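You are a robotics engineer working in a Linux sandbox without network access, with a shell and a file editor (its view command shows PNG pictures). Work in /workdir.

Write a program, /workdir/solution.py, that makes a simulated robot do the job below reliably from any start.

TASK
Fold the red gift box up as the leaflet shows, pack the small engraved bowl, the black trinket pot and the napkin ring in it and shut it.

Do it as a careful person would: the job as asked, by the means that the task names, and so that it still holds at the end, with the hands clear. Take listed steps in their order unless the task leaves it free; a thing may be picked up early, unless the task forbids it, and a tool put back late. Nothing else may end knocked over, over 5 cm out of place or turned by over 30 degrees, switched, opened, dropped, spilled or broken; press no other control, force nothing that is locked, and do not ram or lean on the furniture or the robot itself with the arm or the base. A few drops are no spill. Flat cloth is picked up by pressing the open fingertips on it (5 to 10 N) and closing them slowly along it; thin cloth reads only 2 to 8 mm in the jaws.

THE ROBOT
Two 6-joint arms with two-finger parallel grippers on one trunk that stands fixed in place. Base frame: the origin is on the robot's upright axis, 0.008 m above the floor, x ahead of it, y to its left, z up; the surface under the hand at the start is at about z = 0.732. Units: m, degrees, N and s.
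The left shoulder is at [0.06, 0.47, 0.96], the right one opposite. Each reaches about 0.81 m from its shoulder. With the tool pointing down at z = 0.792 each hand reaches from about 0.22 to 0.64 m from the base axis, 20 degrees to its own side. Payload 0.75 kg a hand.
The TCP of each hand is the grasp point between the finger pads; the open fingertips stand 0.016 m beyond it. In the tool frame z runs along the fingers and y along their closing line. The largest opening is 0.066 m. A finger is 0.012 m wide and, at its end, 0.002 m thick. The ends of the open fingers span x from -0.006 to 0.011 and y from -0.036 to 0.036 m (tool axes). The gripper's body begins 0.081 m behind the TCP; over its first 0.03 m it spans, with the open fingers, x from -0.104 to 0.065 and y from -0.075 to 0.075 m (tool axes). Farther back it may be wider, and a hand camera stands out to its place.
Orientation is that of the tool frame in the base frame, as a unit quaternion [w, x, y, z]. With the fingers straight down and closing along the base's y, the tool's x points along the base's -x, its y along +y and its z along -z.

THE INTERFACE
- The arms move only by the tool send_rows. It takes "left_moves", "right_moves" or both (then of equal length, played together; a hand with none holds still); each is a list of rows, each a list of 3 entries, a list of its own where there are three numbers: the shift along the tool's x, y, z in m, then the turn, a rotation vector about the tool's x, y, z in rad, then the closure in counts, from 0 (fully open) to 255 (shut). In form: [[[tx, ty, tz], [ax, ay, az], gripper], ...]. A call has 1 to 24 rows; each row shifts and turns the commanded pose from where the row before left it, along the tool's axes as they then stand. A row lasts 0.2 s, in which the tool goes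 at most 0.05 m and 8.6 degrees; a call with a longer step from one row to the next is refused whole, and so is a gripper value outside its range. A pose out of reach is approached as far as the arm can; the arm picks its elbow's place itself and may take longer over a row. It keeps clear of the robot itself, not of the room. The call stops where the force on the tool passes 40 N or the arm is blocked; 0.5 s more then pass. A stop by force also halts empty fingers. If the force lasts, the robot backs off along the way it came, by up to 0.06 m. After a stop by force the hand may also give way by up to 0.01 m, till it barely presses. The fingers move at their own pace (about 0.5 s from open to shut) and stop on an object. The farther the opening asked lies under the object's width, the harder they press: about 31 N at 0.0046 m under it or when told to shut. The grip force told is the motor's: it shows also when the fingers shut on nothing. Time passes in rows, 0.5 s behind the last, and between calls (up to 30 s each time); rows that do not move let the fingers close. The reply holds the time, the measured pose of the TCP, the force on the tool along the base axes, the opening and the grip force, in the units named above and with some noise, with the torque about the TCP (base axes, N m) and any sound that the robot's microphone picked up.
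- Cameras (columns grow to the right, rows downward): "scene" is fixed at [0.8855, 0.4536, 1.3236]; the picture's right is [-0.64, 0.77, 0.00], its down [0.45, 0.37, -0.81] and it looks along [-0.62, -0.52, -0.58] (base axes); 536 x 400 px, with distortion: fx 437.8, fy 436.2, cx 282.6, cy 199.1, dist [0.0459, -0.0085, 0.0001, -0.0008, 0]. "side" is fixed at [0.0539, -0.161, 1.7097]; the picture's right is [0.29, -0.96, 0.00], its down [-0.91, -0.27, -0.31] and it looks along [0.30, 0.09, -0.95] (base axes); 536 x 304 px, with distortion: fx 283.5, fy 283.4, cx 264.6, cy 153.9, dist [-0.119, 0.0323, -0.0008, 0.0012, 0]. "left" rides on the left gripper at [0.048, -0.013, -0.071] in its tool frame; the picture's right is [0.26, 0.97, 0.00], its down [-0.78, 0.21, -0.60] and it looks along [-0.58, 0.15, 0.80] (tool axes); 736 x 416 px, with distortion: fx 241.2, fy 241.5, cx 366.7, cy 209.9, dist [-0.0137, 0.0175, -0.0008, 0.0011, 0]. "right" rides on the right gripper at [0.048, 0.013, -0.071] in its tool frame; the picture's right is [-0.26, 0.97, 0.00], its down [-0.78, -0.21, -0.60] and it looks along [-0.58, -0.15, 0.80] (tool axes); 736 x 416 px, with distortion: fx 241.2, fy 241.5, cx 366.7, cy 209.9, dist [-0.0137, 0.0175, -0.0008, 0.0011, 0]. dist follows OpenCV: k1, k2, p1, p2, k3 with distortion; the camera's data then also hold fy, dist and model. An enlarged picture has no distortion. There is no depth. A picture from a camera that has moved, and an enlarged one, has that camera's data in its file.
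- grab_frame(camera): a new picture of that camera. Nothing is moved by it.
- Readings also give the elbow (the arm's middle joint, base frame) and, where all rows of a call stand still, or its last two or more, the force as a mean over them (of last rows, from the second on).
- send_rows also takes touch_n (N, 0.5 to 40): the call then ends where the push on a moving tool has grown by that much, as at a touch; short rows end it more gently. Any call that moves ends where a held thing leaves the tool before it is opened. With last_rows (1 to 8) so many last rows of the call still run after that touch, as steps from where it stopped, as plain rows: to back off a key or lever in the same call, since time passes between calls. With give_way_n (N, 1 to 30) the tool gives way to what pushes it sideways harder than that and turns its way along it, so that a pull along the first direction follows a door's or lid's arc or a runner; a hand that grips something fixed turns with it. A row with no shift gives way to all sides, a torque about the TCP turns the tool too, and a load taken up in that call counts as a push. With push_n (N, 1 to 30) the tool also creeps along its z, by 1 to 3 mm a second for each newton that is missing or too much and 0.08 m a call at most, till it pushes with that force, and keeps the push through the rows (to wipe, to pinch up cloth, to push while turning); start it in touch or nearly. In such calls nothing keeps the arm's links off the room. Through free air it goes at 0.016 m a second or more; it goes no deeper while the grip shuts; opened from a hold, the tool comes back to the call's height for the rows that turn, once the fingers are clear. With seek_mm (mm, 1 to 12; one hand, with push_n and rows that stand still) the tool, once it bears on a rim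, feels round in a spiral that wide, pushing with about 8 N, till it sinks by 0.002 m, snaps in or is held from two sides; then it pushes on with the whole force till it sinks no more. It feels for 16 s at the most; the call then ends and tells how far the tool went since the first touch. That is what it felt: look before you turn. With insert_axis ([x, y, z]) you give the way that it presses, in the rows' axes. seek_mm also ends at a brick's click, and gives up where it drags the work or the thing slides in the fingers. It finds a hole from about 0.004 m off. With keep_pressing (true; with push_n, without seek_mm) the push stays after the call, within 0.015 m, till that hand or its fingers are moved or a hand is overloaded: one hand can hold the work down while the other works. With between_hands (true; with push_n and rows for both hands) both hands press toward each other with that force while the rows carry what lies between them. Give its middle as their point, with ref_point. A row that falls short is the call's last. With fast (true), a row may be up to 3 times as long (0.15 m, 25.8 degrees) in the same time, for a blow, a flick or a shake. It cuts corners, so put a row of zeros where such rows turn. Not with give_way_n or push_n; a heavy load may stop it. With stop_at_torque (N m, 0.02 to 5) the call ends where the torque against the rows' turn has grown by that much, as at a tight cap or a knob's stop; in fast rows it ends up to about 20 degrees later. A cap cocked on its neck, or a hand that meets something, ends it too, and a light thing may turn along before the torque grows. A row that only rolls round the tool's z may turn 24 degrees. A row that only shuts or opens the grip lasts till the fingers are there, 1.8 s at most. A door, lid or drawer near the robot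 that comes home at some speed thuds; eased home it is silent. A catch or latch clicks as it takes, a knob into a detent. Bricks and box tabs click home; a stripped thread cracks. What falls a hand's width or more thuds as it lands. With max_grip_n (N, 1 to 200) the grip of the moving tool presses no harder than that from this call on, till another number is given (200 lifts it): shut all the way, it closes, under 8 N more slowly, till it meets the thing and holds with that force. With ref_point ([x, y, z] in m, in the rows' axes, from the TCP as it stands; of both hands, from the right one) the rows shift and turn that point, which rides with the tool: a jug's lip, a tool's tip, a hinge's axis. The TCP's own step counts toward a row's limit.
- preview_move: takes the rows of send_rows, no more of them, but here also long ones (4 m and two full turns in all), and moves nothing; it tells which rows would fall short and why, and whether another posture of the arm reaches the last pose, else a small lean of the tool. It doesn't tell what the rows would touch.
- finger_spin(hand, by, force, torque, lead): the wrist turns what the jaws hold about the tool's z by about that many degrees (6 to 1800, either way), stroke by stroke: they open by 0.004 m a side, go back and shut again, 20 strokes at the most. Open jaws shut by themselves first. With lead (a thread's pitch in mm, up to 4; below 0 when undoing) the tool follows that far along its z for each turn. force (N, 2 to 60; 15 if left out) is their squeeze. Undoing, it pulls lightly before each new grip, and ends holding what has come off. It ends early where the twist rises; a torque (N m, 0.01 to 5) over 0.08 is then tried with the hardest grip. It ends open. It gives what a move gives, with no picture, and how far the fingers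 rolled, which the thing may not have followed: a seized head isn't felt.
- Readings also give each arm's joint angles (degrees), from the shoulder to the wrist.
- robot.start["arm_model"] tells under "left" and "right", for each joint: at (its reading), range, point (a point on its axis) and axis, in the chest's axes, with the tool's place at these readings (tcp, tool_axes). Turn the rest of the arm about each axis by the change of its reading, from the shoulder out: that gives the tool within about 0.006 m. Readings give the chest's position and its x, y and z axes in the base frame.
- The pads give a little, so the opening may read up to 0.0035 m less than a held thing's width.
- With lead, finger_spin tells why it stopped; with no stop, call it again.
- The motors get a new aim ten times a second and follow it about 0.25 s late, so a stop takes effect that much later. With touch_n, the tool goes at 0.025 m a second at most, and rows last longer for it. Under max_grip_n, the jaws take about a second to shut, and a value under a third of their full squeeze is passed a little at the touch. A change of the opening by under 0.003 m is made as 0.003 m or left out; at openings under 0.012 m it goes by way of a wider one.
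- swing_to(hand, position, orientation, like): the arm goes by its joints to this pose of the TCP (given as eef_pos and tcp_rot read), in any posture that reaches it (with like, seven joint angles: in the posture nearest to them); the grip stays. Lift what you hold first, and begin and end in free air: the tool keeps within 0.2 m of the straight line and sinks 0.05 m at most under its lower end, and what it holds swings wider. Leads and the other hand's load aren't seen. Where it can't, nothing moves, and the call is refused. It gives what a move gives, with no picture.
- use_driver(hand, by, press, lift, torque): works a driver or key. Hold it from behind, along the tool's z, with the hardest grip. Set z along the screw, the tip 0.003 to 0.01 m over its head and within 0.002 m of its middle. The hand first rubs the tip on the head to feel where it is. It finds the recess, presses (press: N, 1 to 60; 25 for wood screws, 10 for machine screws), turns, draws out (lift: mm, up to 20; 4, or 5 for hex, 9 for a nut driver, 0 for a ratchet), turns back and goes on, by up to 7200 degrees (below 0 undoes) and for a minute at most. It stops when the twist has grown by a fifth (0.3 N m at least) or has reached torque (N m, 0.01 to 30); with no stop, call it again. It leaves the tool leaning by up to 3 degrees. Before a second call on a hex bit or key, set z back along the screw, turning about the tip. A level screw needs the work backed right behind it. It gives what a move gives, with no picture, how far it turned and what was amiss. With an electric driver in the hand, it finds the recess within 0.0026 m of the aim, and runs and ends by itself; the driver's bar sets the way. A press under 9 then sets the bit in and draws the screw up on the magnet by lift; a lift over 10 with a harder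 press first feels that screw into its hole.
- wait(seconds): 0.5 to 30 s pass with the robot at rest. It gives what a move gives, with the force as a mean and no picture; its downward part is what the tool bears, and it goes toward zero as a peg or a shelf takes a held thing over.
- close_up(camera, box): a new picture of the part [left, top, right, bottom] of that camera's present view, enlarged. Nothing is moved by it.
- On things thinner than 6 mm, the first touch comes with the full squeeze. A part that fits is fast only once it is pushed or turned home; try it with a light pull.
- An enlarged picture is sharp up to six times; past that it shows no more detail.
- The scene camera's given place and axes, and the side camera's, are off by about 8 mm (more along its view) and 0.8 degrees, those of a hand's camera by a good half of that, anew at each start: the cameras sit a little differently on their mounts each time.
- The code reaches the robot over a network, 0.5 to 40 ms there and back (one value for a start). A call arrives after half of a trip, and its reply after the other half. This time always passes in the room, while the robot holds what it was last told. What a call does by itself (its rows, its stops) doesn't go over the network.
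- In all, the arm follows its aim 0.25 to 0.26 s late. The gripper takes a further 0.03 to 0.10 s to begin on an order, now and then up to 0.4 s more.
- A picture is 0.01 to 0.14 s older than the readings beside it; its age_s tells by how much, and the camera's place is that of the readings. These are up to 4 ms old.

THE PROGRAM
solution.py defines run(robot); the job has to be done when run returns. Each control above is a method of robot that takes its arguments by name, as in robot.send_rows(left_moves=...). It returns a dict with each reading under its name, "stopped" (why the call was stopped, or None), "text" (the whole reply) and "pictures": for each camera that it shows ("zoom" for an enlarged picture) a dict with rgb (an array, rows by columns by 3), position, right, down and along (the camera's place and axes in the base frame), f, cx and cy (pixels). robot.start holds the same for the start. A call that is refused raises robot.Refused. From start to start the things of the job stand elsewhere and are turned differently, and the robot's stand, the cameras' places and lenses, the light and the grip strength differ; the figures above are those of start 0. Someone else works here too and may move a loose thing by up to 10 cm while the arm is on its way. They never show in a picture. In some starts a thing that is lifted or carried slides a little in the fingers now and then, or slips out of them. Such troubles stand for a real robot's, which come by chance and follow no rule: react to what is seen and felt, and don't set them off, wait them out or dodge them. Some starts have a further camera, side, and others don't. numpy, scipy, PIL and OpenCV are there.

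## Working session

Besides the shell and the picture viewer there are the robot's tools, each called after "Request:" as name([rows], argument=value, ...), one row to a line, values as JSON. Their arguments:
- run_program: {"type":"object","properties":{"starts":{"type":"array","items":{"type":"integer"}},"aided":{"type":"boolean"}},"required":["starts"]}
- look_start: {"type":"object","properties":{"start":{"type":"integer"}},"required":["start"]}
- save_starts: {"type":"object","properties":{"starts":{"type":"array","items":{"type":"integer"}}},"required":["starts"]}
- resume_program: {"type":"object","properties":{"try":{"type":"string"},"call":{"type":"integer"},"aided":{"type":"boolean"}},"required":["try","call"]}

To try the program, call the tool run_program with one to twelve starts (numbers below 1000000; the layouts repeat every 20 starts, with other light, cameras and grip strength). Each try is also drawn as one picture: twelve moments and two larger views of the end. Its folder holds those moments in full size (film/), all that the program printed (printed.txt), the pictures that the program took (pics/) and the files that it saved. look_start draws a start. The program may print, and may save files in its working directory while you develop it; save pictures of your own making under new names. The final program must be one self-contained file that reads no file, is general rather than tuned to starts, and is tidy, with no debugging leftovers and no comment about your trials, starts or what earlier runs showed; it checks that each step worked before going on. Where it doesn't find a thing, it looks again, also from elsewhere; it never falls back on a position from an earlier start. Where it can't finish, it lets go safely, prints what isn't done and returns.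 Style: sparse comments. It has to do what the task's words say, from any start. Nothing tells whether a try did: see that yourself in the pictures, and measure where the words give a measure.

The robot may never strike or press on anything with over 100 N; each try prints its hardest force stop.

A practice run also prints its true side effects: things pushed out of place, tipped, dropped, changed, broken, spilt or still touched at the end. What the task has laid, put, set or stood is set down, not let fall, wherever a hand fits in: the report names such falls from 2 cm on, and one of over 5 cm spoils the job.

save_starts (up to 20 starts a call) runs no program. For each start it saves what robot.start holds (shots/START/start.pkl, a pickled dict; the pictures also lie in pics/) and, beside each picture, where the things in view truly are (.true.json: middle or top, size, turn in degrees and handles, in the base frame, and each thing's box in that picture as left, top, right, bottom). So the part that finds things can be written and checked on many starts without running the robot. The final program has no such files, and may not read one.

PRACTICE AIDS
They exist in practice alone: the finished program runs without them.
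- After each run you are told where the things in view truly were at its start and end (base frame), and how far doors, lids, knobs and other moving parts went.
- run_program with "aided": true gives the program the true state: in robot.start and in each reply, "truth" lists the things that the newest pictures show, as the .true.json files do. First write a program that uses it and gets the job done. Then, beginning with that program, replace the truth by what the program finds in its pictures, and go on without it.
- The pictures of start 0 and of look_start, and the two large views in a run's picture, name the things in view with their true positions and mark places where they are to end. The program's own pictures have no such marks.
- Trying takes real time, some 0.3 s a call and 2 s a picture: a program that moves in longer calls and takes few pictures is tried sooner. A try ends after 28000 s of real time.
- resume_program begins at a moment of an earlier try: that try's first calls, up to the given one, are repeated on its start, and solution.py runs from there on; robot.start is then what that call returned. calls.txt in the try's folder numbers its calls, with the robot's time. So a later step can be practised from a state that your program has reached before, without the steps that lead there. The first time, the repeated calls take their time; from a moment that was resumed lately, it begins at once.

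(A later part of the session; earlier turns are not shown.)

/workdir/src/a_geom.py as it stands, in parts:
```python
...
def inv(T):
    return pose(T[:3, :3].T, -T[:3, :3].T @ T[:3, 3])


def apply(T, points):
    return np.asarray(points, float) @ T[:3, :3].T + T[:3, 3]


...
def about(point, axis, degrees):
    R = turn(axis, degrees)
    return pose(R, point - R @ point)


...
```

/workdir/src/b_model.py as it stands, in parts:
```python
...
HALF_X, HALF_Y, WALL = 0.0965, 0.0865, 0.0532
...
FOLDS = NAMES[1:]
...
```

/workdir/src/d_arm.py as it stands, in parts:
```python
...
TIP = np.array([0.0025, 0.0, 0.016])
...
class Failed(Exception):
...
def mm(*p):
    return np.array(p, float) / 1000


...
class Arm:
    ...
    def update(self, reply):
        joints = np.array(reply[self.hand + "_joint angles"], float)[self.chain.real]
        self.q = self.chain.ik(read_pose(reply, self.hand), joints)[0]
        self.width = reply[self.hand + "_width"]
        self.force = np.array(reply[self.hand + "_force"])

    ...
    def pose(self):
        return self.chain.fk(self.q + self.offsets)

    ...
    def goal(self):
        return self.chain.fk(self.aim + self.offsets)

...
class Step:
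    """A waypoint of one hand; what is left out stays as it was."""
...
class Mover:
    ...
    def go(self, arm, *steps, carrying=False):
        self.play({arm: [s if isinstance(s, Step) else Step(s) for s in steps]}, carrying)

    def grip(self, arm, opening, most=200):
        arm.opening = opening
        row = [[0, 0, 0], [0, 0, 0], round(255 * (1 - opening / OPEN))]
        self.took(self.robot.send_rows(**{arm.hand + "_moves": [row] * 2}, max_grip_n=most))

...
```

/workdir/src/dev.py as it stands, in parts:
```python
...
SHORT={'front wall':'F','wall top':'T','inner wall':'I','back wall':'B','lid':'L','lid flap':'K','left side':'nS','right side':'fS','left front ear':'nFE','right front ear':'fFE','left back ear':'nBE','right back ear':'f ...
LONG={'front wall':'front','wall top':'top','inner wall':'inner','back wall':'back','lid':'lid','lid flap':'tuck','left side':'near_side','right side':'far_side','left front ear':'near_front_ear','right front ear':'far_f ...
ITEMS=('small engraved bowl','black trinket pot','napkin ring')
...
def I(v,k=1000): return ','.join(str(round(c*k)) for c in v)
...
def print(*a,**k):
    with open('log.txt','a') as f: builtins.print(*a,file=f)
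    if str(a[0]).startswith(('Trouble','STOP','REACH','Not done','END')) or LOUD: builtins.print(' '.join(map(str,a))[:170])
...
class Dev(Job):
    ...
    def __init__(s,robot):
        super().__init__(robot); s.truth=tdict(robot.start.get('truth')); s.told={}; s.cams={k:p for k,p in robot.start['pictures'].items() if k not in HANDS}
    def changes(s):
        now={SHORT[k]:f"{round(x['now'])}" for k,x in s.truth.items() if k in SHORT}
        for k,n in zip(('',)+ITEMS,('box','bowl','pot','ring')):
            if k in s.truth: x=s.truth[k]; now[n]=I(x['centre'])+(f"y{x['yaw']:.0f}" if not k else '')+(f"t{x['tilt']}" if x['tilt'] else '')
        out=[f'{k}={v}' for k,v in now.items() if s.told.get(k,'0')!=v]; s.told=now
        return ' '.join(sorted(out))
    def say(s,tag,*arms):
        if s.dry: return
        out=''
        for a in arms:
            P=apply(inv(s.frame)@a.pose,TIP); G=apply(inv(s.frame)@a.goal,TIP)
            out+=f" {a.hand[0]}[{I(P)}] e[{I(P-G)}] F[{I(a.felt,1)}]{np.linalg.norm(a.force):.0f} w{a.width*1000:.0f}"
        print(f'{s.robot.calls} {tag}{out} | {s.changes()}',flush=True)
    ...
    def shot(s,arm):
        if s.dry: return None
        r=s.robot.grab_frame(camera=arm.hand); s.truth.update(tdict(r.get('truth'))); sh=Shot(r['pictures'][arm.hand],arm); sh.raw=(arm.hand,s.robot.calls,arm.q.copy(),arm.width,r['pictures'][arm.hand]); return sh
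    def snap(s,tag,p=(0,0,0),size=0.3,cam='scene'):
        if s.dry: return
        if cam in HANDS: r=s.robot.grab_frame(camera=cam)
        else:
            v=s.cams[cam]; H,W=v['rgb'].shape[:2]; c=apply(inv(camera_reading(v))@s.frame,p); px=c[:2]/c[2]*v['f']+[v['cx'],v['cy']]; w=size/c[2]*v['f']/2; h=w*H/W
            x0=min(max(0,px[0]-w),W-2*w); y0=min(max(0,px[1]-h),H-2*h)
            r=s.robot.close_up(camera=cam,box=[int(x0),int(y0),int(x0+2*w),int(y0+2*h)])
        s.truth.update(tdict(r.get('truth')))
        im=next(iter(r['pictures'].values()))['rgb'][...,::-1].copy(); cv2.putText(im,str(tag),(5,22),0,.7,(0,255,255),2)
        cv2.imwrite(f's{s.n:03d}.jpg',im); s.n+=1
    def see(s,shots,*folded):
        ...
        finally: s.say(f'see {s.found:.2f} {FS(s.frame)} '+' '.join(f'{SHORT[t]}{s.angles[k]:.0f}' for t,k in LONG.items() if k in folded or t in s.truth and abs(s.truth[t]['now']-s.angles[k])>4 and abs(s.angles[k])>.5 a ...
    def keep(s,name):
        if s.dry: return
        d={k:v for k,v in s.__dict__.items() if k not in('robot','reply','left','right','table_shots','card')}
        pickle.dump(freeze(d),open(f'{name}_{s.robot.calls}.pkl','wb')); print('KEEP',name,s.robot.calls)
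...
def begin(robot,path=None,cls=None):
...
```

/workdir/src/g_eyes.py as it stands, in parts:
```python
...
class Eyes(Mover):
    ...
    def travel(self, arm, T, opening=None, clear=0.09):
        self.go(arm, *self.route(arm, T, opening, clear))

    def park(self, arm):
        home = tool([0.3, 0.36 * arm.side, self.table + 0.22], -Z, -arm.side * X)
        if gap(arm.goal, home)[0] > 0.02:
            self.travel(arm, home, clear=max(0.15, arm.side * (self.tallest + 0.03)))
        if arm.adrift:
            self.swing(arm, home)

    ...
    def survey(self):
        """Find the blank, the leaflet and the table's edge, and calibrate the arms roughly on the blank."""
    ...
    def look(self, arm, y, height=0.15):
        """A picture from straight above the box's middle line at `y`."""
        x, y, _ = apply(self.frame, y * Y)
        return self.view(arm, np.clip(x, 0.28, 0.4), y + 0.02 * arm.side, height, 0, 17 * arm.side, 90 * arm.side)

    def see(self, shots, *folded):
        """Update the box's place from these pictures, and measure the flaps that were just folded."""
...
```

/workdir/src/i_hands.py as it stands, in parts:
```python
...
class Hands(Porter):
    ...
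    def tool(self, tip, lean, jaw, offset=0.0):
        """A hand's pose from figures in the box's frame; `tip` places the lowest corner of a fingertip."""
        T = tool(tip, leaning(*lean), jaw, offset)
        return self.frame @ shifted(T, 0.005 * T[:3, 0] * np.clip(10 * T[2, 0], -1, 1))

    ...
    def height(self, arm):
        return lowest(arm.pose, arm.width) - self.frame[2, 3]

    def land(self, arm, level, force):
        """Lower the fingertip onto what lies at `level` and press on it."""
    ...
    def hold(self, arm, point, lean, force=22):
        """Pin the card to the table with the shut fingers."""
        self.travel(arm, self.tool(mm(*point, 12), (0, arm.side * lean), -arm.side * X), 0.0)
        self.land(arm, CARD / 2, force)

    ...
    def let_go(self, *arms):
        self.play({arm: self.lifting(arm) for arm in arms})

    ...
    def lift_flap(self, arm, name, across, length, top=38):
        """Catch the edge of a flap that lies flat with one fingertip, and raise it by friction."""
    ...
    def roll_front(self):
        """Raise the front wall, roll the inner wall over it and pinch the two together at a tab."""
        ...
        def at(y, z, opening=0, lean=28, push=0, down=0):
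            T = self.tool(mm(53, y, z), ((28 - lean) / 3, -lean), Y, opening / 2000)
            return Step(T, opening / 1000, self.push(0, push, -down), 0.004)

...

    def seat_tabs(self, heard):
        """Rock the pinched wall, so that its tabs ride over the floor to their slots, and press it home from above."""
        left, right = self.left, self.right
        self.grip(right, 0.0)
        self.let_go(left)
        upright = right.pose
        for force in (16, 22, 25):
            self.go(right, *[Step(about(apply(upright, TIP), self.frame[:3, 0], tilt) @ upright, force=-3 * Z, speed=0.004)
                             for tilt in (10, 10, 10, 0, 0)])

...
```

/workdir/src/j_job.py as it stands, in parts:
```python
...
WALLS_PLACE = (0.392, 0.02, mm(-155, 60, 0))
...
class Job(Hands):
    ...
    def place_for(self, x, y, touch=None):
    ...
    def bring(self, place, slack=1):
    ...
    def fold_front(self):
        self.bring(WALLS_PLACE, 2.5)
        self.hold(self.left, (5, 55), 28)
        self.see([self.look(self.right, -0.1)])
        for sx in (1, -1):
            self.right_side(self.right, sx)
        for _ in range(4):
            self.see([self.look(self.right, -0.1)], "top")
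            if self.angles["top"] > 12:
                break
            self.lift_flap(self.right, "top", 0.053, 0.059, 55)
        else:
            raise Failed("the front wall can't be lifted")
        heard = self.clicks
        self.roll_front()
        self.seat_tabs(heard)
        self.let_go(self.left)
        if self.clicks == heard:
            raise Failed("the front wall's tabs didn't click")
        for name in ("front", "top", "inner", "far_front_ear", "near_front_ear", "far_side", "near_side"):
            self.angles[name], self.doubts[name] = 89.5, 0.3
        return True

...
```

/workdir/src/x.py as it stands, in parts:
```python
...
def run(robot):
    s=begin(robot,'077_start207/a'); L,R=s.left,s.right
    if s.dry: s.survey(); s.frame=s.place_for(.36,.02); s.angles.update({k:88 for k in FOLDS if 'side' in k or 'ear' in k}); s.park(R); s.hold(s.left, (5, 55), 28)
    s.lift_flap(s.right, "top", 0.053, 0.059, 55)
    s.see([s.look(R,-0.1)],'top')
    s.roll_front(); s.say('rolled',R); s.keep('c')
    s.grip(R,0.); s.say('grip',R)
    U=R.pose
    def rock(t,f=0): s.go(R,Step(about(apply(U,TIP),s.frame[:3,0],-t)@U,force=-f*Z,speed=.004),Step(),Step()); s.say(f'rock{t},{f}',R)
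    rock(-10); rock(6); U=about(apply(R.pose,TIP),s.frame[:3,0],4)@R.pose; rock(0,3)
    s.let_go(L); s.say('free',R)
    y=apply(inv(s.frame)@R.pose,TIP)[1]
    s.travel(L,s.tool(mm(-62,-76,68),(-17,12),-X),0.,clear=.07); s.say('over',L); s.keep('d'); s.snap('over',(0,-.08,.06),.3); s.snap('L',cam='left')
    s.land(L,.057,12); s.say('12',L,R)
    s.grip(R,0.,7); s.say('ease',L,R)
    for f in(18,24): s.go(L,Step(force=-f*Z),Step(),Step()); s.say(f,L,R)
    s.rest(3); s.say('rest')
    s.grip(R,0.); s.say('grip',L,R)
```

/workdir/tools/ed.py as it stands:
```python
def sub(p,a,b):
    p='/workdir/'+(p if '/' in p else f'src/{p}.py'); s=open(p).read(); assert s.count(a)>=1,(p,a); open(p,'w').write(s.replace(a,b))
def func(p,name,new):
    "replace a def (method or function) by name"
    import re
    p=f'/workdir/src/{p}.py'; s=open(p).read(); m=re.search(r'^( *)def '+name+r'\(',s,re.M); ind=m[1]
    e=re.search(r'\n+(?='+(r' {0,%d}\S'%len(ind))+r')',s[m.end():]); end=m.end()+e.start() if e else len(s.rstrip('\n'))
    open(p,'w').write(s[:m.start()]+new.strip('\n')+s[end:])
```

Request:
resume_program(try="077_start207", call=266, aided=true)

```text
start 207: the program crashed; ended at 587 s after 25 calls; force stops 0; side effects: bx box is still touched; bx box front is still touched; bx box inner is still touched; picture: runs/078_start207/film.png
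truly, at the start (base frame, m): red gift box middle [0.428, 0.134, 0.751], turned 0.0 degrees; small engraved bowl middle [0.379, -0.136, 0.761], turned -74.0 degrees; red gift box inside top [0.428, 0.136, 0.752], turned 0.0 degrees; black trinket pot middle [0.472, -0.155, 0.761], turned -124.0 degrees; napkin ring middle [0.607, -0.096, 0.761], turned -65.0 degrees; red gift box inner wall middle [0.429, -0.038, 0.751], turned to -0.0 degrees (shut 90.0, open 0.0); red gift box left front ear middle [0.306, 0.021, 0.751], turned to -0.0 degrees (shut 90.0, open 0.0); red gift box wall top middle [0.429, -0.009, 0.751], turned to -0.0 degrees (shut 90.0, open 0.0); red gift box left side middle [0.305, 0.133, 0.751], turned to 0.0 degrees (shut 90.0, open 0.0); red gift box left back ear middle [0.304, 0.246, 0.751], turned to 0.0 degrees (shut 90.0, open 0.0); red gift box front wall middle [0.429, 0.021, 0.751], turned to -0.0 degrees (shut 90.0, open 0.0); red gift box back wall middle [0.427, 0.247, 0.751], turned to -0.0 degrees (shut 90.0, open 0.0); red gift box left lid wing middle [0.314, 0.358, 0.751], turned to 0.0 degrees (shut 90.0, open 0.0); red gift box right front ear middle [0.552, 0.023, 0.751], turned to -0.0 degrees (shut 90.0, open 0.0); red gift box lid middle [0.426, 0.355, 0.751], turned to 0.0 degrees (shut 90.0, open 0.0); red gift box right side middle [0.551, 0.135, 0.751], turned to 0.0 degrees (shut 90.0, open 0.0)
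truly, at the end (base frame, m): red gift box middle [0.401, 0.007, 0.751], turned 1.0 degrees; small engraved bowl middle [0.377, -0.374, 0.761], turned -74.0 degrees; red gift box inside top [0.401, 0.009, 0.752], turned 1.0 degrees; black trinket pot middle [0.472, -0.368, 0.761], turned -123.0 degrees; napkin ring middle [0.363, -0.471, 0.761], turned -35.0 degrees; red gift box right front ear middle [0.469, -0.076, 0.778], turned to 89.6 degrees (shut 90.0, open 0.0); red gift box back wall middle [0.4, 0.12, 0.751], turned to 0.0 degrees (shut 90.0, open 0.0); red gift box inner wall middle [0.402, -0.07, 0.78], turned to 99.8 degrees (shut 90.0, open 0.0); red gift box front wall middle [0.402, -0.08, 0.777], turned to 89.3 degrees (shut 90.0, open 0.0); red gift box wall top middle [0.402, -0.077, 0.805], turned to 72.7 degrees (shut 90.0, open 0.0); red gift box right back ear middle [0.468, 0.093, 0.778], turned to 86.8 degrees (shut 90.0, open 0.0); red gift box left back ear middle [0.333, 0.092, 0.777], turned to 85.0 degrees (shut 90.0, open 0.0); red gift box right side middle [0.498, 0.008, 0.777], turned to 89.5 degrees (shut 90.0, open 0.0); red gift box left front ear middle [0.335, -0.077, 0.777], turned to 89.6 degrees (shut 90.0, open 0.0); red gift box left side middle [0.305, 0.006, 0.777], turned to 89.8 degrees (shut 90.0, open 0.0); red gift box lid middle [0.399, 0.228, 0.751], turned to -0.0 degrees (shut 90.0, open 0.0)
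truly, parts that move: red gift box inner wall turns from 90 (shut) to 0 (open) degrees: -0 at the start, -0 to 99.8 on the way, 99.8 at the end; red gift box left front ear turns from 90 (shut) to 0 (open) degrees: -0 at the start, -0 to 89.6 on the way, 89.6 at the end; red gift box wall top turns from 90 (shut) to 0 (open) degrees: -0 at the start, -0 to 97.5 on the way, 72.7 at the end; red gift box left side turns from 90 (shut) to 0 (open) degrees: 0 at the start, 0 to 92 on the way, 89.8 at the end; red gift box left back ear turns from 90 (shut) to 0 (open) degrees: 0 at the start, 0 to 85 on the way, 85 at the end; red gift box front wall turns from 90 (shut) to 0 (open) degrees: -0 at the start, -0 to 89.3 on the way, 89.3 at the end; red gift box back wall turns from 90 (shut) to 0 (open) degrees: -0 at the start, -0 to -0 on the way, 0 at the end; red gift box left lid wing turns from 90 (shut) to 0 (open) degrees: 0 at the start, 0 to 0 on the way, 0 at the end
283 see 0.92 403,7,750y0 T21 | F=1 I=4 T=17 bowl=377,-374,761 box=401,7,751y1 fBE=87 fFE=88 fS=86 nBE=85 nFE=87 nS=88 pot=472,-368,761 ring=363,-471,761
289 rolled r[47,-76,16] e[-1,4,1] F[0,-2,-1]12 w36 | F=89 I=52 T=97 fFE=90 fS=90 nFE=90 nS=90
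KEEP c 289
290 grip r[46,-77,15] e[-2,3,0] F[1,1,-11]13 w22 | I=65 T=95
291 rock-10,0 r[47,-81,17] e[0,-4,1] F[2,4,3]7 w13 | I=100 T=73
Traceback (most recent call last):
  File "solution.py", line 1661, in run
    rock(-10); rock(6); U=about(apply(R.pose,TIP),s.frame[:3,0],4)@R.pose; rock(0,3)
               ~~~~^^^
  File "solution.py", line 1660, in rock
    def rock(t,f=0): s.go(R,Step(about(apply(U,TIP),s.frame[:3,0],-t)@U,force=-f*Z,speed=.004),Step(),Step()); s.say(f'rock{t},{f}',R)
                     ~~~~^^^^^^^^^^^^^^^^^^^^^^^^^^^^^^^^^^^^^^^^^^^^^^^^^^^^^^^^^^^^^^^^^^^^^^^^^^^^^^^^^^^^
  File "solution.py", line 492, in go
    self.play({arm: [s if isinstance(s, Step) else Step(s) for s in steps]}, carrying)
    ~~~~~~~~~^^^^^^^^^^^^^^^^^^^^^^^^^^^^^^^^^^^^^^^^^^^^^^^^^^^^^^^^^^^^^^^^^^^^^^^^^
  File "solution.py", line 442, in play
    track = list(self.commands(plans))
  File "solution.py", line 468, in commands
    row[arm] = arm.lead_to(between(a, b, s), arm.press), arm.opening
               ~~~~~~~~~~~^^^^^^^^^^^^^^^^^^^^^^^^^^^^^
  File "solution.py", line 387, in lead_to
    raise Failed(f"the {self.hand} arm can't reach {np.round(T[:3, 3], 3)}")
<run_path>.Failed: the right arm can't reach [ 0.5 -0.1  0.8]
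```

```bash
cd /workdir && PYTHONPATH=tools python3 - <<'E'
from ed import *
sub('i_hands',"((28 - lean) / 3, -lean)","((28 - lean) / 7, -lean)")
sub('x',"077_start207/a","077_start207/b")
sub('x',"""    s.lift_flap(s.right, "top", 0.053, 0.059, 55)
    s.see([s.look(R,-0.1)],'top')
""","")
sub('x',"rock(6)","rock(4)")
sub('x',"s.frame[:3,0],4)@R.pose","s.frame[:3,0],3)@R.pose")
sub('x',"(-17,12),-X)","(-19,12),0.35*Y-X)")
E
./b '[0]'| grep -v 'fing=.$'; rm -f log.txt
```

```text
0 rows 431
```

Request:
resume_program(try="077_start207", call=282, aided=true)

```text
start 207: the program ran to its end; ended at 602 s after 20 calls; force stops 0; side effects: bx box front is still touched; bx box roll is still touched; bx box inner is still touched; picture: runs/079_start207/film.png
truly, at the start (base frame, m): red gift box middle [0.428, 0.134, 0.751], turned 0.0 degrees; small engraved bowl middle [0.379, -0.136, 0.761], turned -74.0 degrees; red gift box inside top [0.428, 0.136, 0.752], turned 0.0 degrees; black trinket pot middle [0.472, -0.155, 0.761], turned -124.0 degrees; napkin ring middle [0.607, -0.096, 0.761], turned -65.0 degrees; red gift box inner wall middle [0.429, -0.038, 0.751], turned to -0.0 degrees (shut 90.0, open 0.0); red gift box left front ear middle [0.306, 0.021, 0.751], turned to -0.0 degrees (shut 90.0, open 0.0); red gift box wall top middle [0.429, -0.009, 0.751], turned to -0.0 degrees (shut 90.0, open 0.0); red gift box left side middle [0.305, 0.133, 0.751], turned to 0.0 degrees (shut 90.0, open 0.0); red gift box left back ear middle [0.304, 0.246, 0.751], turned to 0.0 degrees (shut 90.0, open 0.0); red gift box front wall middle [0.429, 0.021, 0.751], turned to -0.0 degrees (shut 90.0, open 0.0); red gift box back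 wall middle [0.427, 0.247, 0.751], turned to -0.0 degrees (shut 90.0, open 0.0); red gift box left lid wing middle [0.314, 0.358, 0.751], turned to 0.0 degrees (shut 90.0, open 0.0); red gift box right front ear middle [0.552, 0.023, 0.751], turned to -0.0 degrees (shut 90.0, open 0.0); red gift box lid middle [0.426, 0.355, 0.751], turned to 0.0 degrees (shut 90.0, open 0.0); red gift box right side middle [0.551, 0.135, 0.751], turned to 0.0 degrees (shut 90.0, open 0.0)
truly, at the end (base frame, m): red gift box middle [0.4, 0.008, 0.751], turned -1.0 degrees; small engraved bowl middle [0.377, -0.374, 0.761], turned -74.0 degrees; red gift box inside top [0.4, 0.01, 0.752], turned -1.0 degrees; black trinket pot middle [0.472, -0.368, 0.761], turned -123.0 degrees; napkin ring middle [0.363, -0.471, 0.761], turned -35.0 degrees; red gift box right front ear middle [0.466, -0.076, 0.778], turned to 90.0 degrees (shut 90.0, open 0.0); red gift box left front ear middle [0.331, -0.074, 0.778], turned to 90.0 degrees (shut 90.0, open 0.0); red gift box inner wall middle [0.399, -0.072, 0.779], turned to 104.3 degrees (shut 90.0, open 0.0); red gift box front wall middle [0.399, -0.078, 0.777], turned to 90.5 degrees (shut 90.0, open 0.0); red gift box wall top middle [0.399, -0.074, 0.805], turned to 76.0 degrees (shut 90.0, open 0.0); red gift box left side middle [0.302, 0.009, 0.777], turned to 88.7 degrees (shut 90.0, open 0.0); red gift box right side middle [0.497, 0.007, 0.777], turned to 88.7 degrees (shut 90.0, open 0.0); red gift box left back ear middle [0.333, 0.095, 0.778], turned to 85.0 degrees (shut 90.0, open 0.0); red gift box right back ear middle [0.468, 0.092, 0.778], turned to 86.8 degrees (shut 90.0, open 0.0); red gift box back wall middle [0.401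, 0.121, 0.751], turned to 0.0 degrees (shut 90.0, open 0.0); red gift box left lid wing middle [0.29, 0.234, 0.751], turned to 0.1 degrees (shut 90.0, open 0.0)
truly, parts that move: red gift box inner wall turns from 90 (shut) to 0 (open) degrees: -0 at the start, -0 to 129.4 on the way, 104.3 at the end; red gift box left front ear turns from 90 (shut) to 0 (open) degrees: -0 at the start, -0 to 90 on the way, 90 at the end; red gift box wall top turns from 90 (shut) to 0 (open) degrees: -0 at the start, -0 to 76 on the way, 76 at the end; red gift box left side turns from 90 (shut) to 0 (open) degrees: 0 at the start, 0 to 88.7 on the way, 88.7 at the end; red gift box left back ear turns from 90 (shut) to 0 (open) degrees: 0 at the start, 0 to 85 on the way, 85 at the end; red gift box front wall turns from 90 (shut) to 0 (open) degrees: -0 at the start, -0.1 to 90.5 on the way, 90.5 at the end; red gift box back wall turns from 90 (shut) to 0 (open) degrees: -0 at the start, -0 to -0 on the way, 0 at the end; red gift box left lid wing turns from 90 (shut) to 0 (open) degrees: 0 at the start, 0 to 0.1 on the way, 0.1 at the end
288 rolled r[47,-75,18] e[-2,5,3] F[1,-1,-5]10 w37 | F=90 I=129 T=17 bowl=377,-374,761 box=400,7,751y0 fBE=87 fFE=90 fS=86 nBE=85 nFE=90 nS=87 pot=472,-368,761 ring=363,-
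KEEP c 288
289 grip r[47,-79,17] e[-3,1,3] F[2,2,-7]13 w17 | I=126 T=39 fS=87 nS=88
290 rock-10,0 r[47,-82,17] e[0,-3,0] F[1,3,3]9 w10 | I=122 T=55 fS=88
291 rock4,0 r[47,-83,16] e[0,-5,-1] F[1,2,3]18 w9 | I=120 T=60
292 rock0,3 r[47,-83,16] e[0,0,0] F[0,1,-6]14 w8 | 
293 free r[47,-83,16] e[0,1,0] F[0,1,-6]13 w8 | 
294 over l[-64,-80,67] e[-1,1,-2] F[-2,3,7]9 w0 | 
KEEP d 294
297 12 l[-65,-79,57] e[-2,1,0] F[0,0,-13]21 w0 r[47,-83,16] e[0,0,0] F[1,1,-8]13 w8 | 
298 ease l[-65,-79,57] e[-2,1,0] F[-1,2,-9]22 w0 r[47,-83,16] e[0,0,0] F[1,1,-6]13 w9 | I=119 T=61
299 18 l[-65,-78,57] e[-2,2,-1] F[-1,1,-15]23 w0 r[46,-83,16] e[0,1,0] F[1,1,-7]15 w9 | I=116 T=64 box=400,8,751y0
300 24 l[-66,-77,56] e[-2,4,-1] F[1,-2,-25]25 w0 r[46,-82,16] e[-1,1,0] F[1,0,-6]13 w9 | I=110 T=70 box=400,8,751y-1
301 rest | I=105 T=76 fS=89 nS=89
302 grip l[-65,-76,55] e[-2,4,-2] F[1,-2,-24]27 w0 r[46,-82,16] e[-1,1,0] F[1,0,-6]7 w9 | I=104
```

```bash
cd /workdir && PYTHONPATH=tools python3 - <<'E'
from ed import *
func('i_hands','seat_tabs','''
    def rock_wall(self):
        """Pinch the rolled wall and rock it, so that its tabs ride over the floor to their slots."""
        arm = self.right
        for tilt in (10, 12, 14, 14, 14):
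            self.grip(arm, 0.0)
            if arm.width < 0.005:
                break
            upright = pose(arm.goal[:3, :3], arm.pose[:3, 3])
            self.go(arm, *[Step(about(apply(upright, TIP), self.frame[:3, 0], angle) @ upright, force=np.zeros(3), speed=0.004)
                           for angle in (tilt, tilt, tilt, tilt, -4, -4, 0, 0)])
            if arm.width < 0.0105:
                return
            self.rest(3)
            self.grip(arm, 0.03)
        raise Failed("the inner wall won't lie against the front wall")

    def seat_tabs(self, heard):
        """Press on the top of the pinched wall with the other hand till the tabs click home."""
        left, right = self.left, self.right
        self.let_go(left)
        self.travel(left, self.tool(mm(-60, -77, 68), (-19, 12), 0.35 * Y - X), 0.0, clear=0.07)
        self.land(left, 0.057, 14)
        for force in (26, 29, 32, 32, 32, 32):
            home = self.clicks > heard
            self.grip(right, 0.0, 5)
            while -left.press[2] < force and np.linalg.norm(left.force) < 31:
                self.go(left, Step(force=left.press - 3 * Z))
            self.rest(5)
            if home:
                break
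            self.grip(right, 0.0)
        self.grip(right, 0.034)
        self.let_go(left)
''')
sub('j_job',"        self.roll_front()\n        self.seat_tabs(heard)\n        self.let_go(self.left)\n","        self.roll_front()\n        self.rock_wall()\n        self.seat_tabs(heard)\n        self.look(self.left, 0.13)\n")
E
cat > src/x.py <<'E'
from dev import *  # BUILD-DROP
LOUD=True
class D(Dev):
    def rest(s,t): super().rest(t); s.say('rest',s.left,s.right)
def run(robot):
    s=begin(robot,'079_start207/c',D); L,R=s.left,s.right
    if s.dry: s.survey(); s.frame=s.place_for(.36,.0); s.angles.update({k:88 for k in FOLDS if 'side' in k or 'ear' in k}); s.park(R); s.hold(s.left, (5, 55), 28); s.roll_front()
    s.rock_wall(); s.say('rocked',R); s.seat_tabs(0); s.say('done'); s.look(L,.13); s.look(R,-.1); s.say('up')
E
./b '[0]'| grep -v 'fing=.$'; rm -f log.txt
```

```text
0 Traceback (most recent call last):
  File "/workdir/tools/dry.py", line 76, in dry
    try: G['run'](m)
         ~~~~~~~~^^^
  File "solution.py", line 1682, in run
    s.rock_wall(); s.say('rocked',R); s.seat_tabs(0); s.say('done'); s.look(L,.13); s.look(R,-.1); s.say('up')
    ~~~~~~~~~~~^^
  File "solution.py", line 1277, in rock_wall
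    raise Failed("the inner wall won't lie against the front wall")
Failed: the inner wall won't lie against the front wall

0 rows 376
```

Request:
resume_program(try="079_start207", call=288, aided=true)

```text
start 207: the program ran to its end; ended at 621 s after 20 calls; force stops 0; side effects: none; picture: runs/080_start207/film.png
truly, at the start (base frame, m): red gift box middle [0.428, 0.134, 0.751], turned 0.0 degrees; small engraved bowl middle [0.379, -0.136, 0.761], turned -74.0 degrees; red gift box inside top [0.428, 0.136, 0.752], turned 0.0 degrees; black trinket pot middle [0.472, -0.155, 0.761], turned -124.0 degrees; napkin ring middle [0.607, -0.096, 0.761], turned -65.0 degrees; red gift box inner wall middle [0.429, -0.038, 0.751], turned to -0.0 degrees (shut 90.0, open 0.0); red gift box left front ear middle [0.306, 0.021, 0.751], turned to -0.0 degrees (shut 90.0, open 0.0); red gift box wall top middle [0.429, -0.009, 0.751], turned to -0.0 degrees (shut 90.0, open 0.0); red gift box left side middle [0.305, 0.133, 0.751], turned to 0.0 degrees (shut 90.0, open 0.0); red gift box left back ear middle [0.304, 0.246, 0.751], turned to 0.0 degrees (shut 90.0, open 0.0); red gift box front wall middle [0.429, 0.021, 0.751], turned to -0.0 degrees (shut 90.0, open 0.0); red gift box back wall middle [0.427, 0.247, 0.751], turned to -0.0 degrees (shut 90.0, open 0.0); red gift box left lid wing middle [0.314, 0.358, 0.751], turned to 0.0 degrees (shut 90.0, open 0.0); red gift box right front ear middle [0.552, 0.023, 0.751], turned to -0.0 degrees (shut 90.0, open 0.0); red gift box lid middle [0.426, 0.355, 0.751], turned to 0.0 degrees (shut 90.0, open 0.0); red gift box right side middle [0.551, 0.135, 0.751], turned to 0.0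 degrees (shut 90.0, open 0.0)
truly, at the end (base frame, m): red gift box middle [0.398, 0.014, 0.751], turned -1.0 degrees; small engraved bowl middle [0.377, -0.374, 0.761], turned -74.0 degrees; red gift box inside top [0.398, 0.016, 0.752], turned -1.0 degrees; black trinket pot middle [0.472, -0.368, 0.761], turned -123.0 degrees; napkin ring middle [0.363, -0.471, 0.761], turned -35.0 degrees; red gift box wall top middle [0.397, -0.069, 0.804], turned to 89.0 degrees (shut 90.0, open 0.0); red gift box front wall middle [0.397, -0.073, 0.777], turned to 89.5 degrees (shut 90.0, open 0.0); red gift box inner wall middle [0.397, -0.065, 0.778], turned to 90.2 degrees (shut 90.0, open 0.0); red gift box right front ear middle [0.465, -0.07, 0.778], turned to 89.6 degrees (shut 90.0, open 0.0); red gift box left back ear middle [0.331, 0.101, 0.778], turned to 85.0 degrees (shut 90.0, open 0.0); red gift box left front ear middle [0.33, -0.068, 0.778], turned to 89.6 degrees (shut 90.0, open 0.0); red gift box right back ear middle [0.467, 0.098, 0.778], turned to 86.7 degrees (shut 90.0, open 0.0); red gift box back wall middle [0.399, 0.128, 0.751], turned to 0.0 degrees (shut 90.0, open 0.0); red gift box lid middle [0.401, 0.236, 0.751], turned to -0.0 degrees (shut 90.0, open 0.0); red gift box left lid wing middle [0.288, 0.24, 0.751], turned to 0.3 degrees (shut 90.0, open 0.0); red gift box right lid wing middle [0.513, 0.238, 0.751], turned to 0.1 degrees (shut 90.0, open 0.0)
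truly, parts that move: red gift box inner wall turns from 90 (shut) to 0 (open) degrees: -0 at the start, -0 to 129.4 on the way, 90.2 at the end; red gift box left front ear turns from 90 (shut) to 0 (open) degrees: -0 at the start, -0 to 90.1 on the way, 89.6 at the end; red gift box wall top turns from 90 (shut) to 0 (open) degrees: -0 at the start, -0 to 90 on the way, 89 at the end; red gift box left side turns from 90 (shut) to 0 (open) degrees: 0 at the start, 0 to 89.3 on the way, 89.3 at the end; red gift box left back ear turns from 90 (shut) to 0 (open) degrees: 0 at the start, 0 to 85 on the way, 85 at the end; red gift box front wall turns from 90 (shut) to 0 (open) degrees: -0 at the start, -0 to 90.5 on the way, 89.5 at the end; red gift box back wall turns from 90 (shut) to 0 (open) degrees: -0 at the start, -0.3 to 0.2 on the way, 0 at the end; red gift box left lid wing turns from 90 (shut) to 0 (open) degrees: 0 at the start, 0 to 0.3 on the way, 0.3 at the end
290 rocked r[47,-83,16] e[0,-4,0] F[1,3,-3]10 w8 | F=90 I=120 T=60 bowl=377,-374,761 box=400,7,751y0 fBE=87 fFE=90 fS=88 nBE=85 nFE=90 nS=88 pot=472,-368,761 ring=363,-47
SOUND heard: click, click
297 rest l[-63,-77,56] e[-2,4,-2] F[-2,2,-14]29 w0 r[47,-78,19] e[0,0,2] F[0,0,0]11 w9 | I=100 T=80 box=400,11,752y0t1 fS=89 nS=89
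302 rest l[-64,-76,55] e[-2,5,-3] F[-1,1,-19]32 w0 r[47,-78,18] e[0,1,1] F[0,-1,1]10 w9 | I=91 T=89 box=400,12,751y0
304 done | I=90 box=398,14,751y-1
308 up |
```

```bash
cd /workdir
PYTHONPATH=tools python3 - <<'E'
from ed import *
sub('i_hands',"""            if arm.width < 0.0105:
                return
""","""            if arm.width < 0.0105:
                return self.go(arm, arm.pose)
""")
sub('i_hands',"""        self.travel(left, self.tool(mm(-60, -77, 68), (-19, 12), 0.35 * Y - X), 0.0, clear=0.07)
""","""        wall = apply(inv(self.frame) @ right.pose, TIP) * Y
        self.travel(left, self.tool(wall + mm(-60, 5, 68), (-19, 12), 0.35 * Y - X), 0.0, clear=0.07)
""")
sub('dev',"    def keep(s","    def rock_wall(s):\n        s.right.dry_width=.009; super().rock_wall(); s.right.dry_width=0\n    def keep(s")
E
ls runs/076_start202/04*; cat > src/x.py <<'E'
from dev import *  # BUILD-DROP
LOUD=True
class D(Dev):
    tr=0
    def tipshot(s,a,tag):
        p=apply(inv(a.mount),TIP+a.width/2*Y); v=s.robot.grab_frame(camera=a.hand)['pictures'][a.hand]; c=p[:2]/p[2]*v['f']+[v['cx'],v['cy']]
        r=s.robot.close_up(camera=a.hand,box=[int(c[0]-60),int(c[1]-34),int(c[0]+60),int(c[1]+34)])
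        im=r['pictures']['zoom']['rgb'][...,::-1].copy(); cv2.putText(im,str(tag),(5,22),0,.7,(0,255,255),2); cv2.imwrite(f's{s.n:03d}.jpg',im); s.n+=1
    def line(s,a,tag):
        P=apply(inv(s.frame)@a.pose,TIP+a.width/2*Y)*1000
        print(tag,P,'low%.1f'%(s.height(a)*1000),'felt',I(a.felt,1),'read',I(a.force,1),'| R',I(s.right.felt,1),I(s.right.force,1),s.truth['left side']['now'],s.changes())
    def land(s,a,*r):
        super().land(a,*r)
        if s.tr: s.line(a,'land'); s.tipshot(a,'land')
    def braced(s,a,st):
        super().braced(a,st); s.line(a,'b')
        if s.n<6: s.tipshot(a,s.n)
def run(robot):
    s=begin(robot,'076_start202/04',D); L,R=s.left,s.right
    s.bring(WALLS_PLACE); s.look(L,.15); s.hold(R,(55,-15),20); s.see([s.shot(L)],'near_side'); s.keep('a'); s.tr=1
    s.lift_flap(L,'near_side',.06,WALL)
E
./bb
```

```text
runs/076_start202/04_183.pkl
```

Request:
resume_program(try="076_start202", call=183, aided=true)

```text
start 202: the program ran to its end; ended at 392 s after 38 calls; force stops 0; side effects: bx box is still touched; picture: runs/081_start202/film.png
truly, at the start (base frame, m): red gift box middle [0.28, 0.073, 0.733], turned 25.0 degrees; small engraved bowl middle [0.276, -0.232, 0.744], turned -70.0 degrees; red gift box inside top [0.28, 0.074, 0.735], turned 25.0 degrees; black trinket pot middle [0.346, -0.168, 0.744], turned -177.0 degrees; napkin ring middle [0.534, -0.166, 0.744], turned -121.0 degrees; red gift box inner wall middle [0.354, -0.083, 0.733], turned to -0.0 degrees (shut 90.0, open 0.0); red gift box wall top middle [0.342, -0.056, 0.733], turned to -0.0 degrees (shut 90.0, open 0.0); red gift box back wall middle [0.232, 0.175, 0.733], turned to -0.0 degrees (shut 90.0, open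 0.0); red gift box front wall middle [0.329, -0.029, 0.733], turned to -0.0 degrees (shut 90.0, open 0.0); red gift box right side middle [0.391, 0.126, 0.733], turned to 0.0 degrees (shut 90.0, open 0.0); red gift box left side middle [0.169, 0.02, 0.733], turned to 0.0 degrees (shut 90.0, open 0.0); red gift box right back ear middle [0.343, 0.227, 0.733], turned to 0.0 degrees (shut 90.0, open 0.0); red gift box left back ear middle [0.121, 0.122, 0.733], turned to 0.0 degrees (shut 90.0, open 0.0); red gift box right front ear middle [0.44, 0.024, 0.733], turned to -0.0 degrees (shut 90.0, open 0.0); red gift box left front ear middle [0.218, -0.082, 0.733], turned to -0.0 degrees (shut 90.0, open 0.0); red gift box lid middle [0.185, 0.273, 0.733], turned to -0.0 degrees (shut 90.0, open 0.0)
truly, at the end (base frame, m): red gift box middle [0.381, 0.017, 0.733], turned 0.0 degrees; small engraved bowl middle [0.326, -0.372, 0.744], turned -73.0 degrees; red gift box inside top [0.381, 0.019, 0.735], turned 0.0 degrees; black trinket pot middle [0.424, -0.374, 0.744], turned -176.0 degrees; napkin ring middle [0.537, -0.373, 0.744], turned -121.0 degrees; red gift box right side middle [0.479, 0.017, 0.76], turned to 85.7 degrees (shut 90.0, open 0.0); red gift box left back ear middle [0.258, 0.13, 0.733], turned to 0.2 degrees (shut 90.0, open 0.0); red gift box left side middle [0.257, 0.018, 0.733], turned to 0.2 degrees (shut 90.0, open 0.0); red gift box right front ear middle [0.484, -0.095, 0.759], turned to -11.2 degrees (shut 90.0, open 0.0); red gift box front wall middle [0.38, -0.096, 0.733], turned to 0.1 degrees (shut 90.0, open 0.0); red gift box back wall middle [0.381, 0.13, 0.733], turned to 0.0 degrees (shut 90.0, open 0.0); red gift box wall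 top middle [0.38, -0.126, 0.733], turned to 0.1 degrees (shut 90.0, open 0.0); red gift box right back ear middle [0.485, 0.128, 0.759], turned to -11.2 degrees (shut 90.0, open 0.0); red gift box left lid wing middle [0.269, 0.242, 0.733], turned to 0.1 degrees (shut 90.0, open 0.0); red gift box inner wall middle [0.38, -0.156, 0.733], turned to -0.0 degrees (shut 90.0, open 0.0); red gift box left front ear middle [0.257, -0.095, 0.733], turned to 0.1 degrees (shut 90.0, open 0.0)
truly, parts that move: red gift box inner wall turns from 90 (shut) to 0 (open) degrees: -0 at the start, -0 to -0 on the way, -0 at the end; red gift box wall top turns from 90 (shut) to 0 (open) degrees: -0 at the start, -0 to 0.1 on the way, 0.1 at the end; red gift box back wall turns from 90 (shut) to 0 (open) degrees: -0 at the start, -0.1 to -0 on the way, 0 at the end; red gift box front wall turns from 90 (shut) to 0 (open) degrees: -0 at the start, -0 to 0.1 on the way, 0.1 at the end; red gift box right side turns from 90 (shut) to 0 (open) degrees: 0 at the start, 0 to 145.8 on the way, 85.7 at the end; red gift box left side turns from 90 (shut) to 0 (open) degrees: 0 at the start, 0 to 11.4 on the way, 0.2 at the end; red gift box right back ear turns from 90 (shut) to 0 (open) degrees: 0 at the start, -26.4 to 0.1 on the way, -11.2 at the end; red gift box left back ear turns from 90 (shut) to 0 (open) degrees: 0 at the start, 0 to 0.2 on the way, 0.2 at the end
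187 see 0.85 346,60,732y6  | bowl=326,-372,744 box=339,57,733y7 fBE=-11 fFE=-11 fS=86 pot=424,-374,744 ring=537,-373,744
195 see 0.81 390,20,732y-1  | box=382,19,733y0
200 see 0.87 388,24,732y-1 nS-0 | 
KEEP a 200
land [-157.9   60.9   -1.2] low-1.2 felt 1,0,-9 read 0,1,15 | R -1,0,-15 10,11,24 0.0 box=382,18,733y0
b [-152.8   60.    -1.4] low-1.4 felt 8,0,-3 read -14,8,17 | R -6,1,-19 14,10,24 0.0 box=381,18,733y0
b [-151.6   60.    -1.2] low-1.2 felt 6,0,4 read -13,9,7 | R -3,3,-22 10,6,24 -0.0 
b [-151.6   60.     1. ] low1.0 felt 3,3,8 read -3,-5,-6 | R -3,2,-21 9,5,25 2.3 box=381,17,733y0 nS=2
b [-151.6   60.1    5.1] low5.1 felt 4,3,20 read -10,3,-6 | R -4,4,-23 11,5,23 6.8 nS=7
b [-151.    59.     9.7] low9.7 felt 4,1,19 read -11,4,-5 | R -4,5,-23 9,0,23 11.3 nS=11
b [-133.1   55.1   26.1] low25.9 felt -1,3,18 read 0,1,-4 | R -4,6,-23 8,0,24 0.2 nS=0
b [-160.8   58.4   13.4] low13.3 felt 0,0,-3 read 7,-8,-3 | R 1,2,-18 4,4,27 0.2
```

```bash
cd /workdir && cat tools/mont.py; python3 tools/mont.py runs/081_start202
```

```text
import sys,glob,cv2,numpy as np
d=sorted(glob.glob('/workdir/runs/*'))[-1] if len(sys.argv)<2 or sys.argv[1]=='-' else glob.glob('/workdir/runs/'+sys.argv[1]+'*')[0]
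fs=sorted(glob.glob(d+'/s[0-9]*.jpg'))
if len(sys.argv)>2 and sys.argv[2]!='-': fs=[fs[i] for i in eval('np.r_['+sys.argv[2]+']') if i<len(fs)]
cols=int(sys.argv[3]) if len(sys.argv)>3 else 3
W=int(sys.argv[4]) if len(sys.argv)>4 else 480
H=max(int(W*cv2.imread(f).shape[0]/cv2.imread(f).shape[1]) for f in fs); ims=[]
for f in fs:
    im=cv2.imread(f); k=min(W/im.shape[1],H/im.shape[0]); im=cv2.resize(im,None,fx=k,fy=k,interpolation=cv2.INTER_AREA)[:H,:W]
    ims.append(cv2.copyMakeBorder(im,0,H-im.shape[0],0,W-im.shape[1],0))
ims+=[ims[0]*0]*(-len(ims)%cols)
cv2.imwrite('/tmp/a.png',np.vstack([np.hstack(ims[i:i+cols]) for i in range(0,len(ims),cols)])); print(d,len(fs))Traceback (most recent call last):
  File "/workdir/tools/mont.py", line 2, in <module>
    d=sorted(glob.glob('/workdir/runs/*'))[-1] if len(sys.argv)<2 or sys.argv[1]=='-' else glob.glob('/workdir/runs/'+sys.argv[1]+'*')[0]
                                                                                           ~~~~~~~~~~~~~~~~~~~~~~~~~~~~~~~~~~~~~~~~~~~^^^
IndexError: list index out of range
```

View /tmp/a.png

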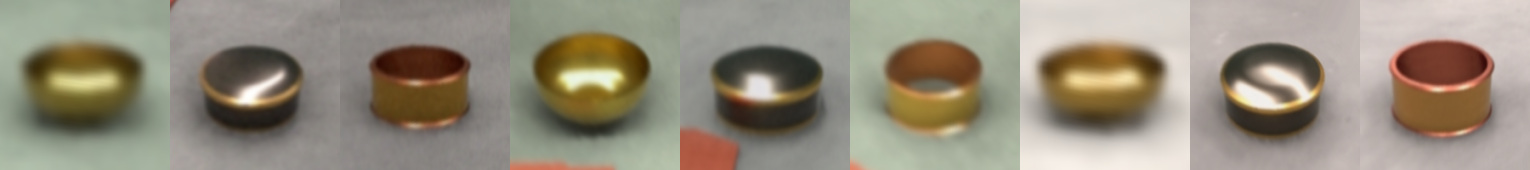

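```bash
cd /workdir && python3 tools/mont.py 081
```

```text
/workdir/runs/081_start202 6
```

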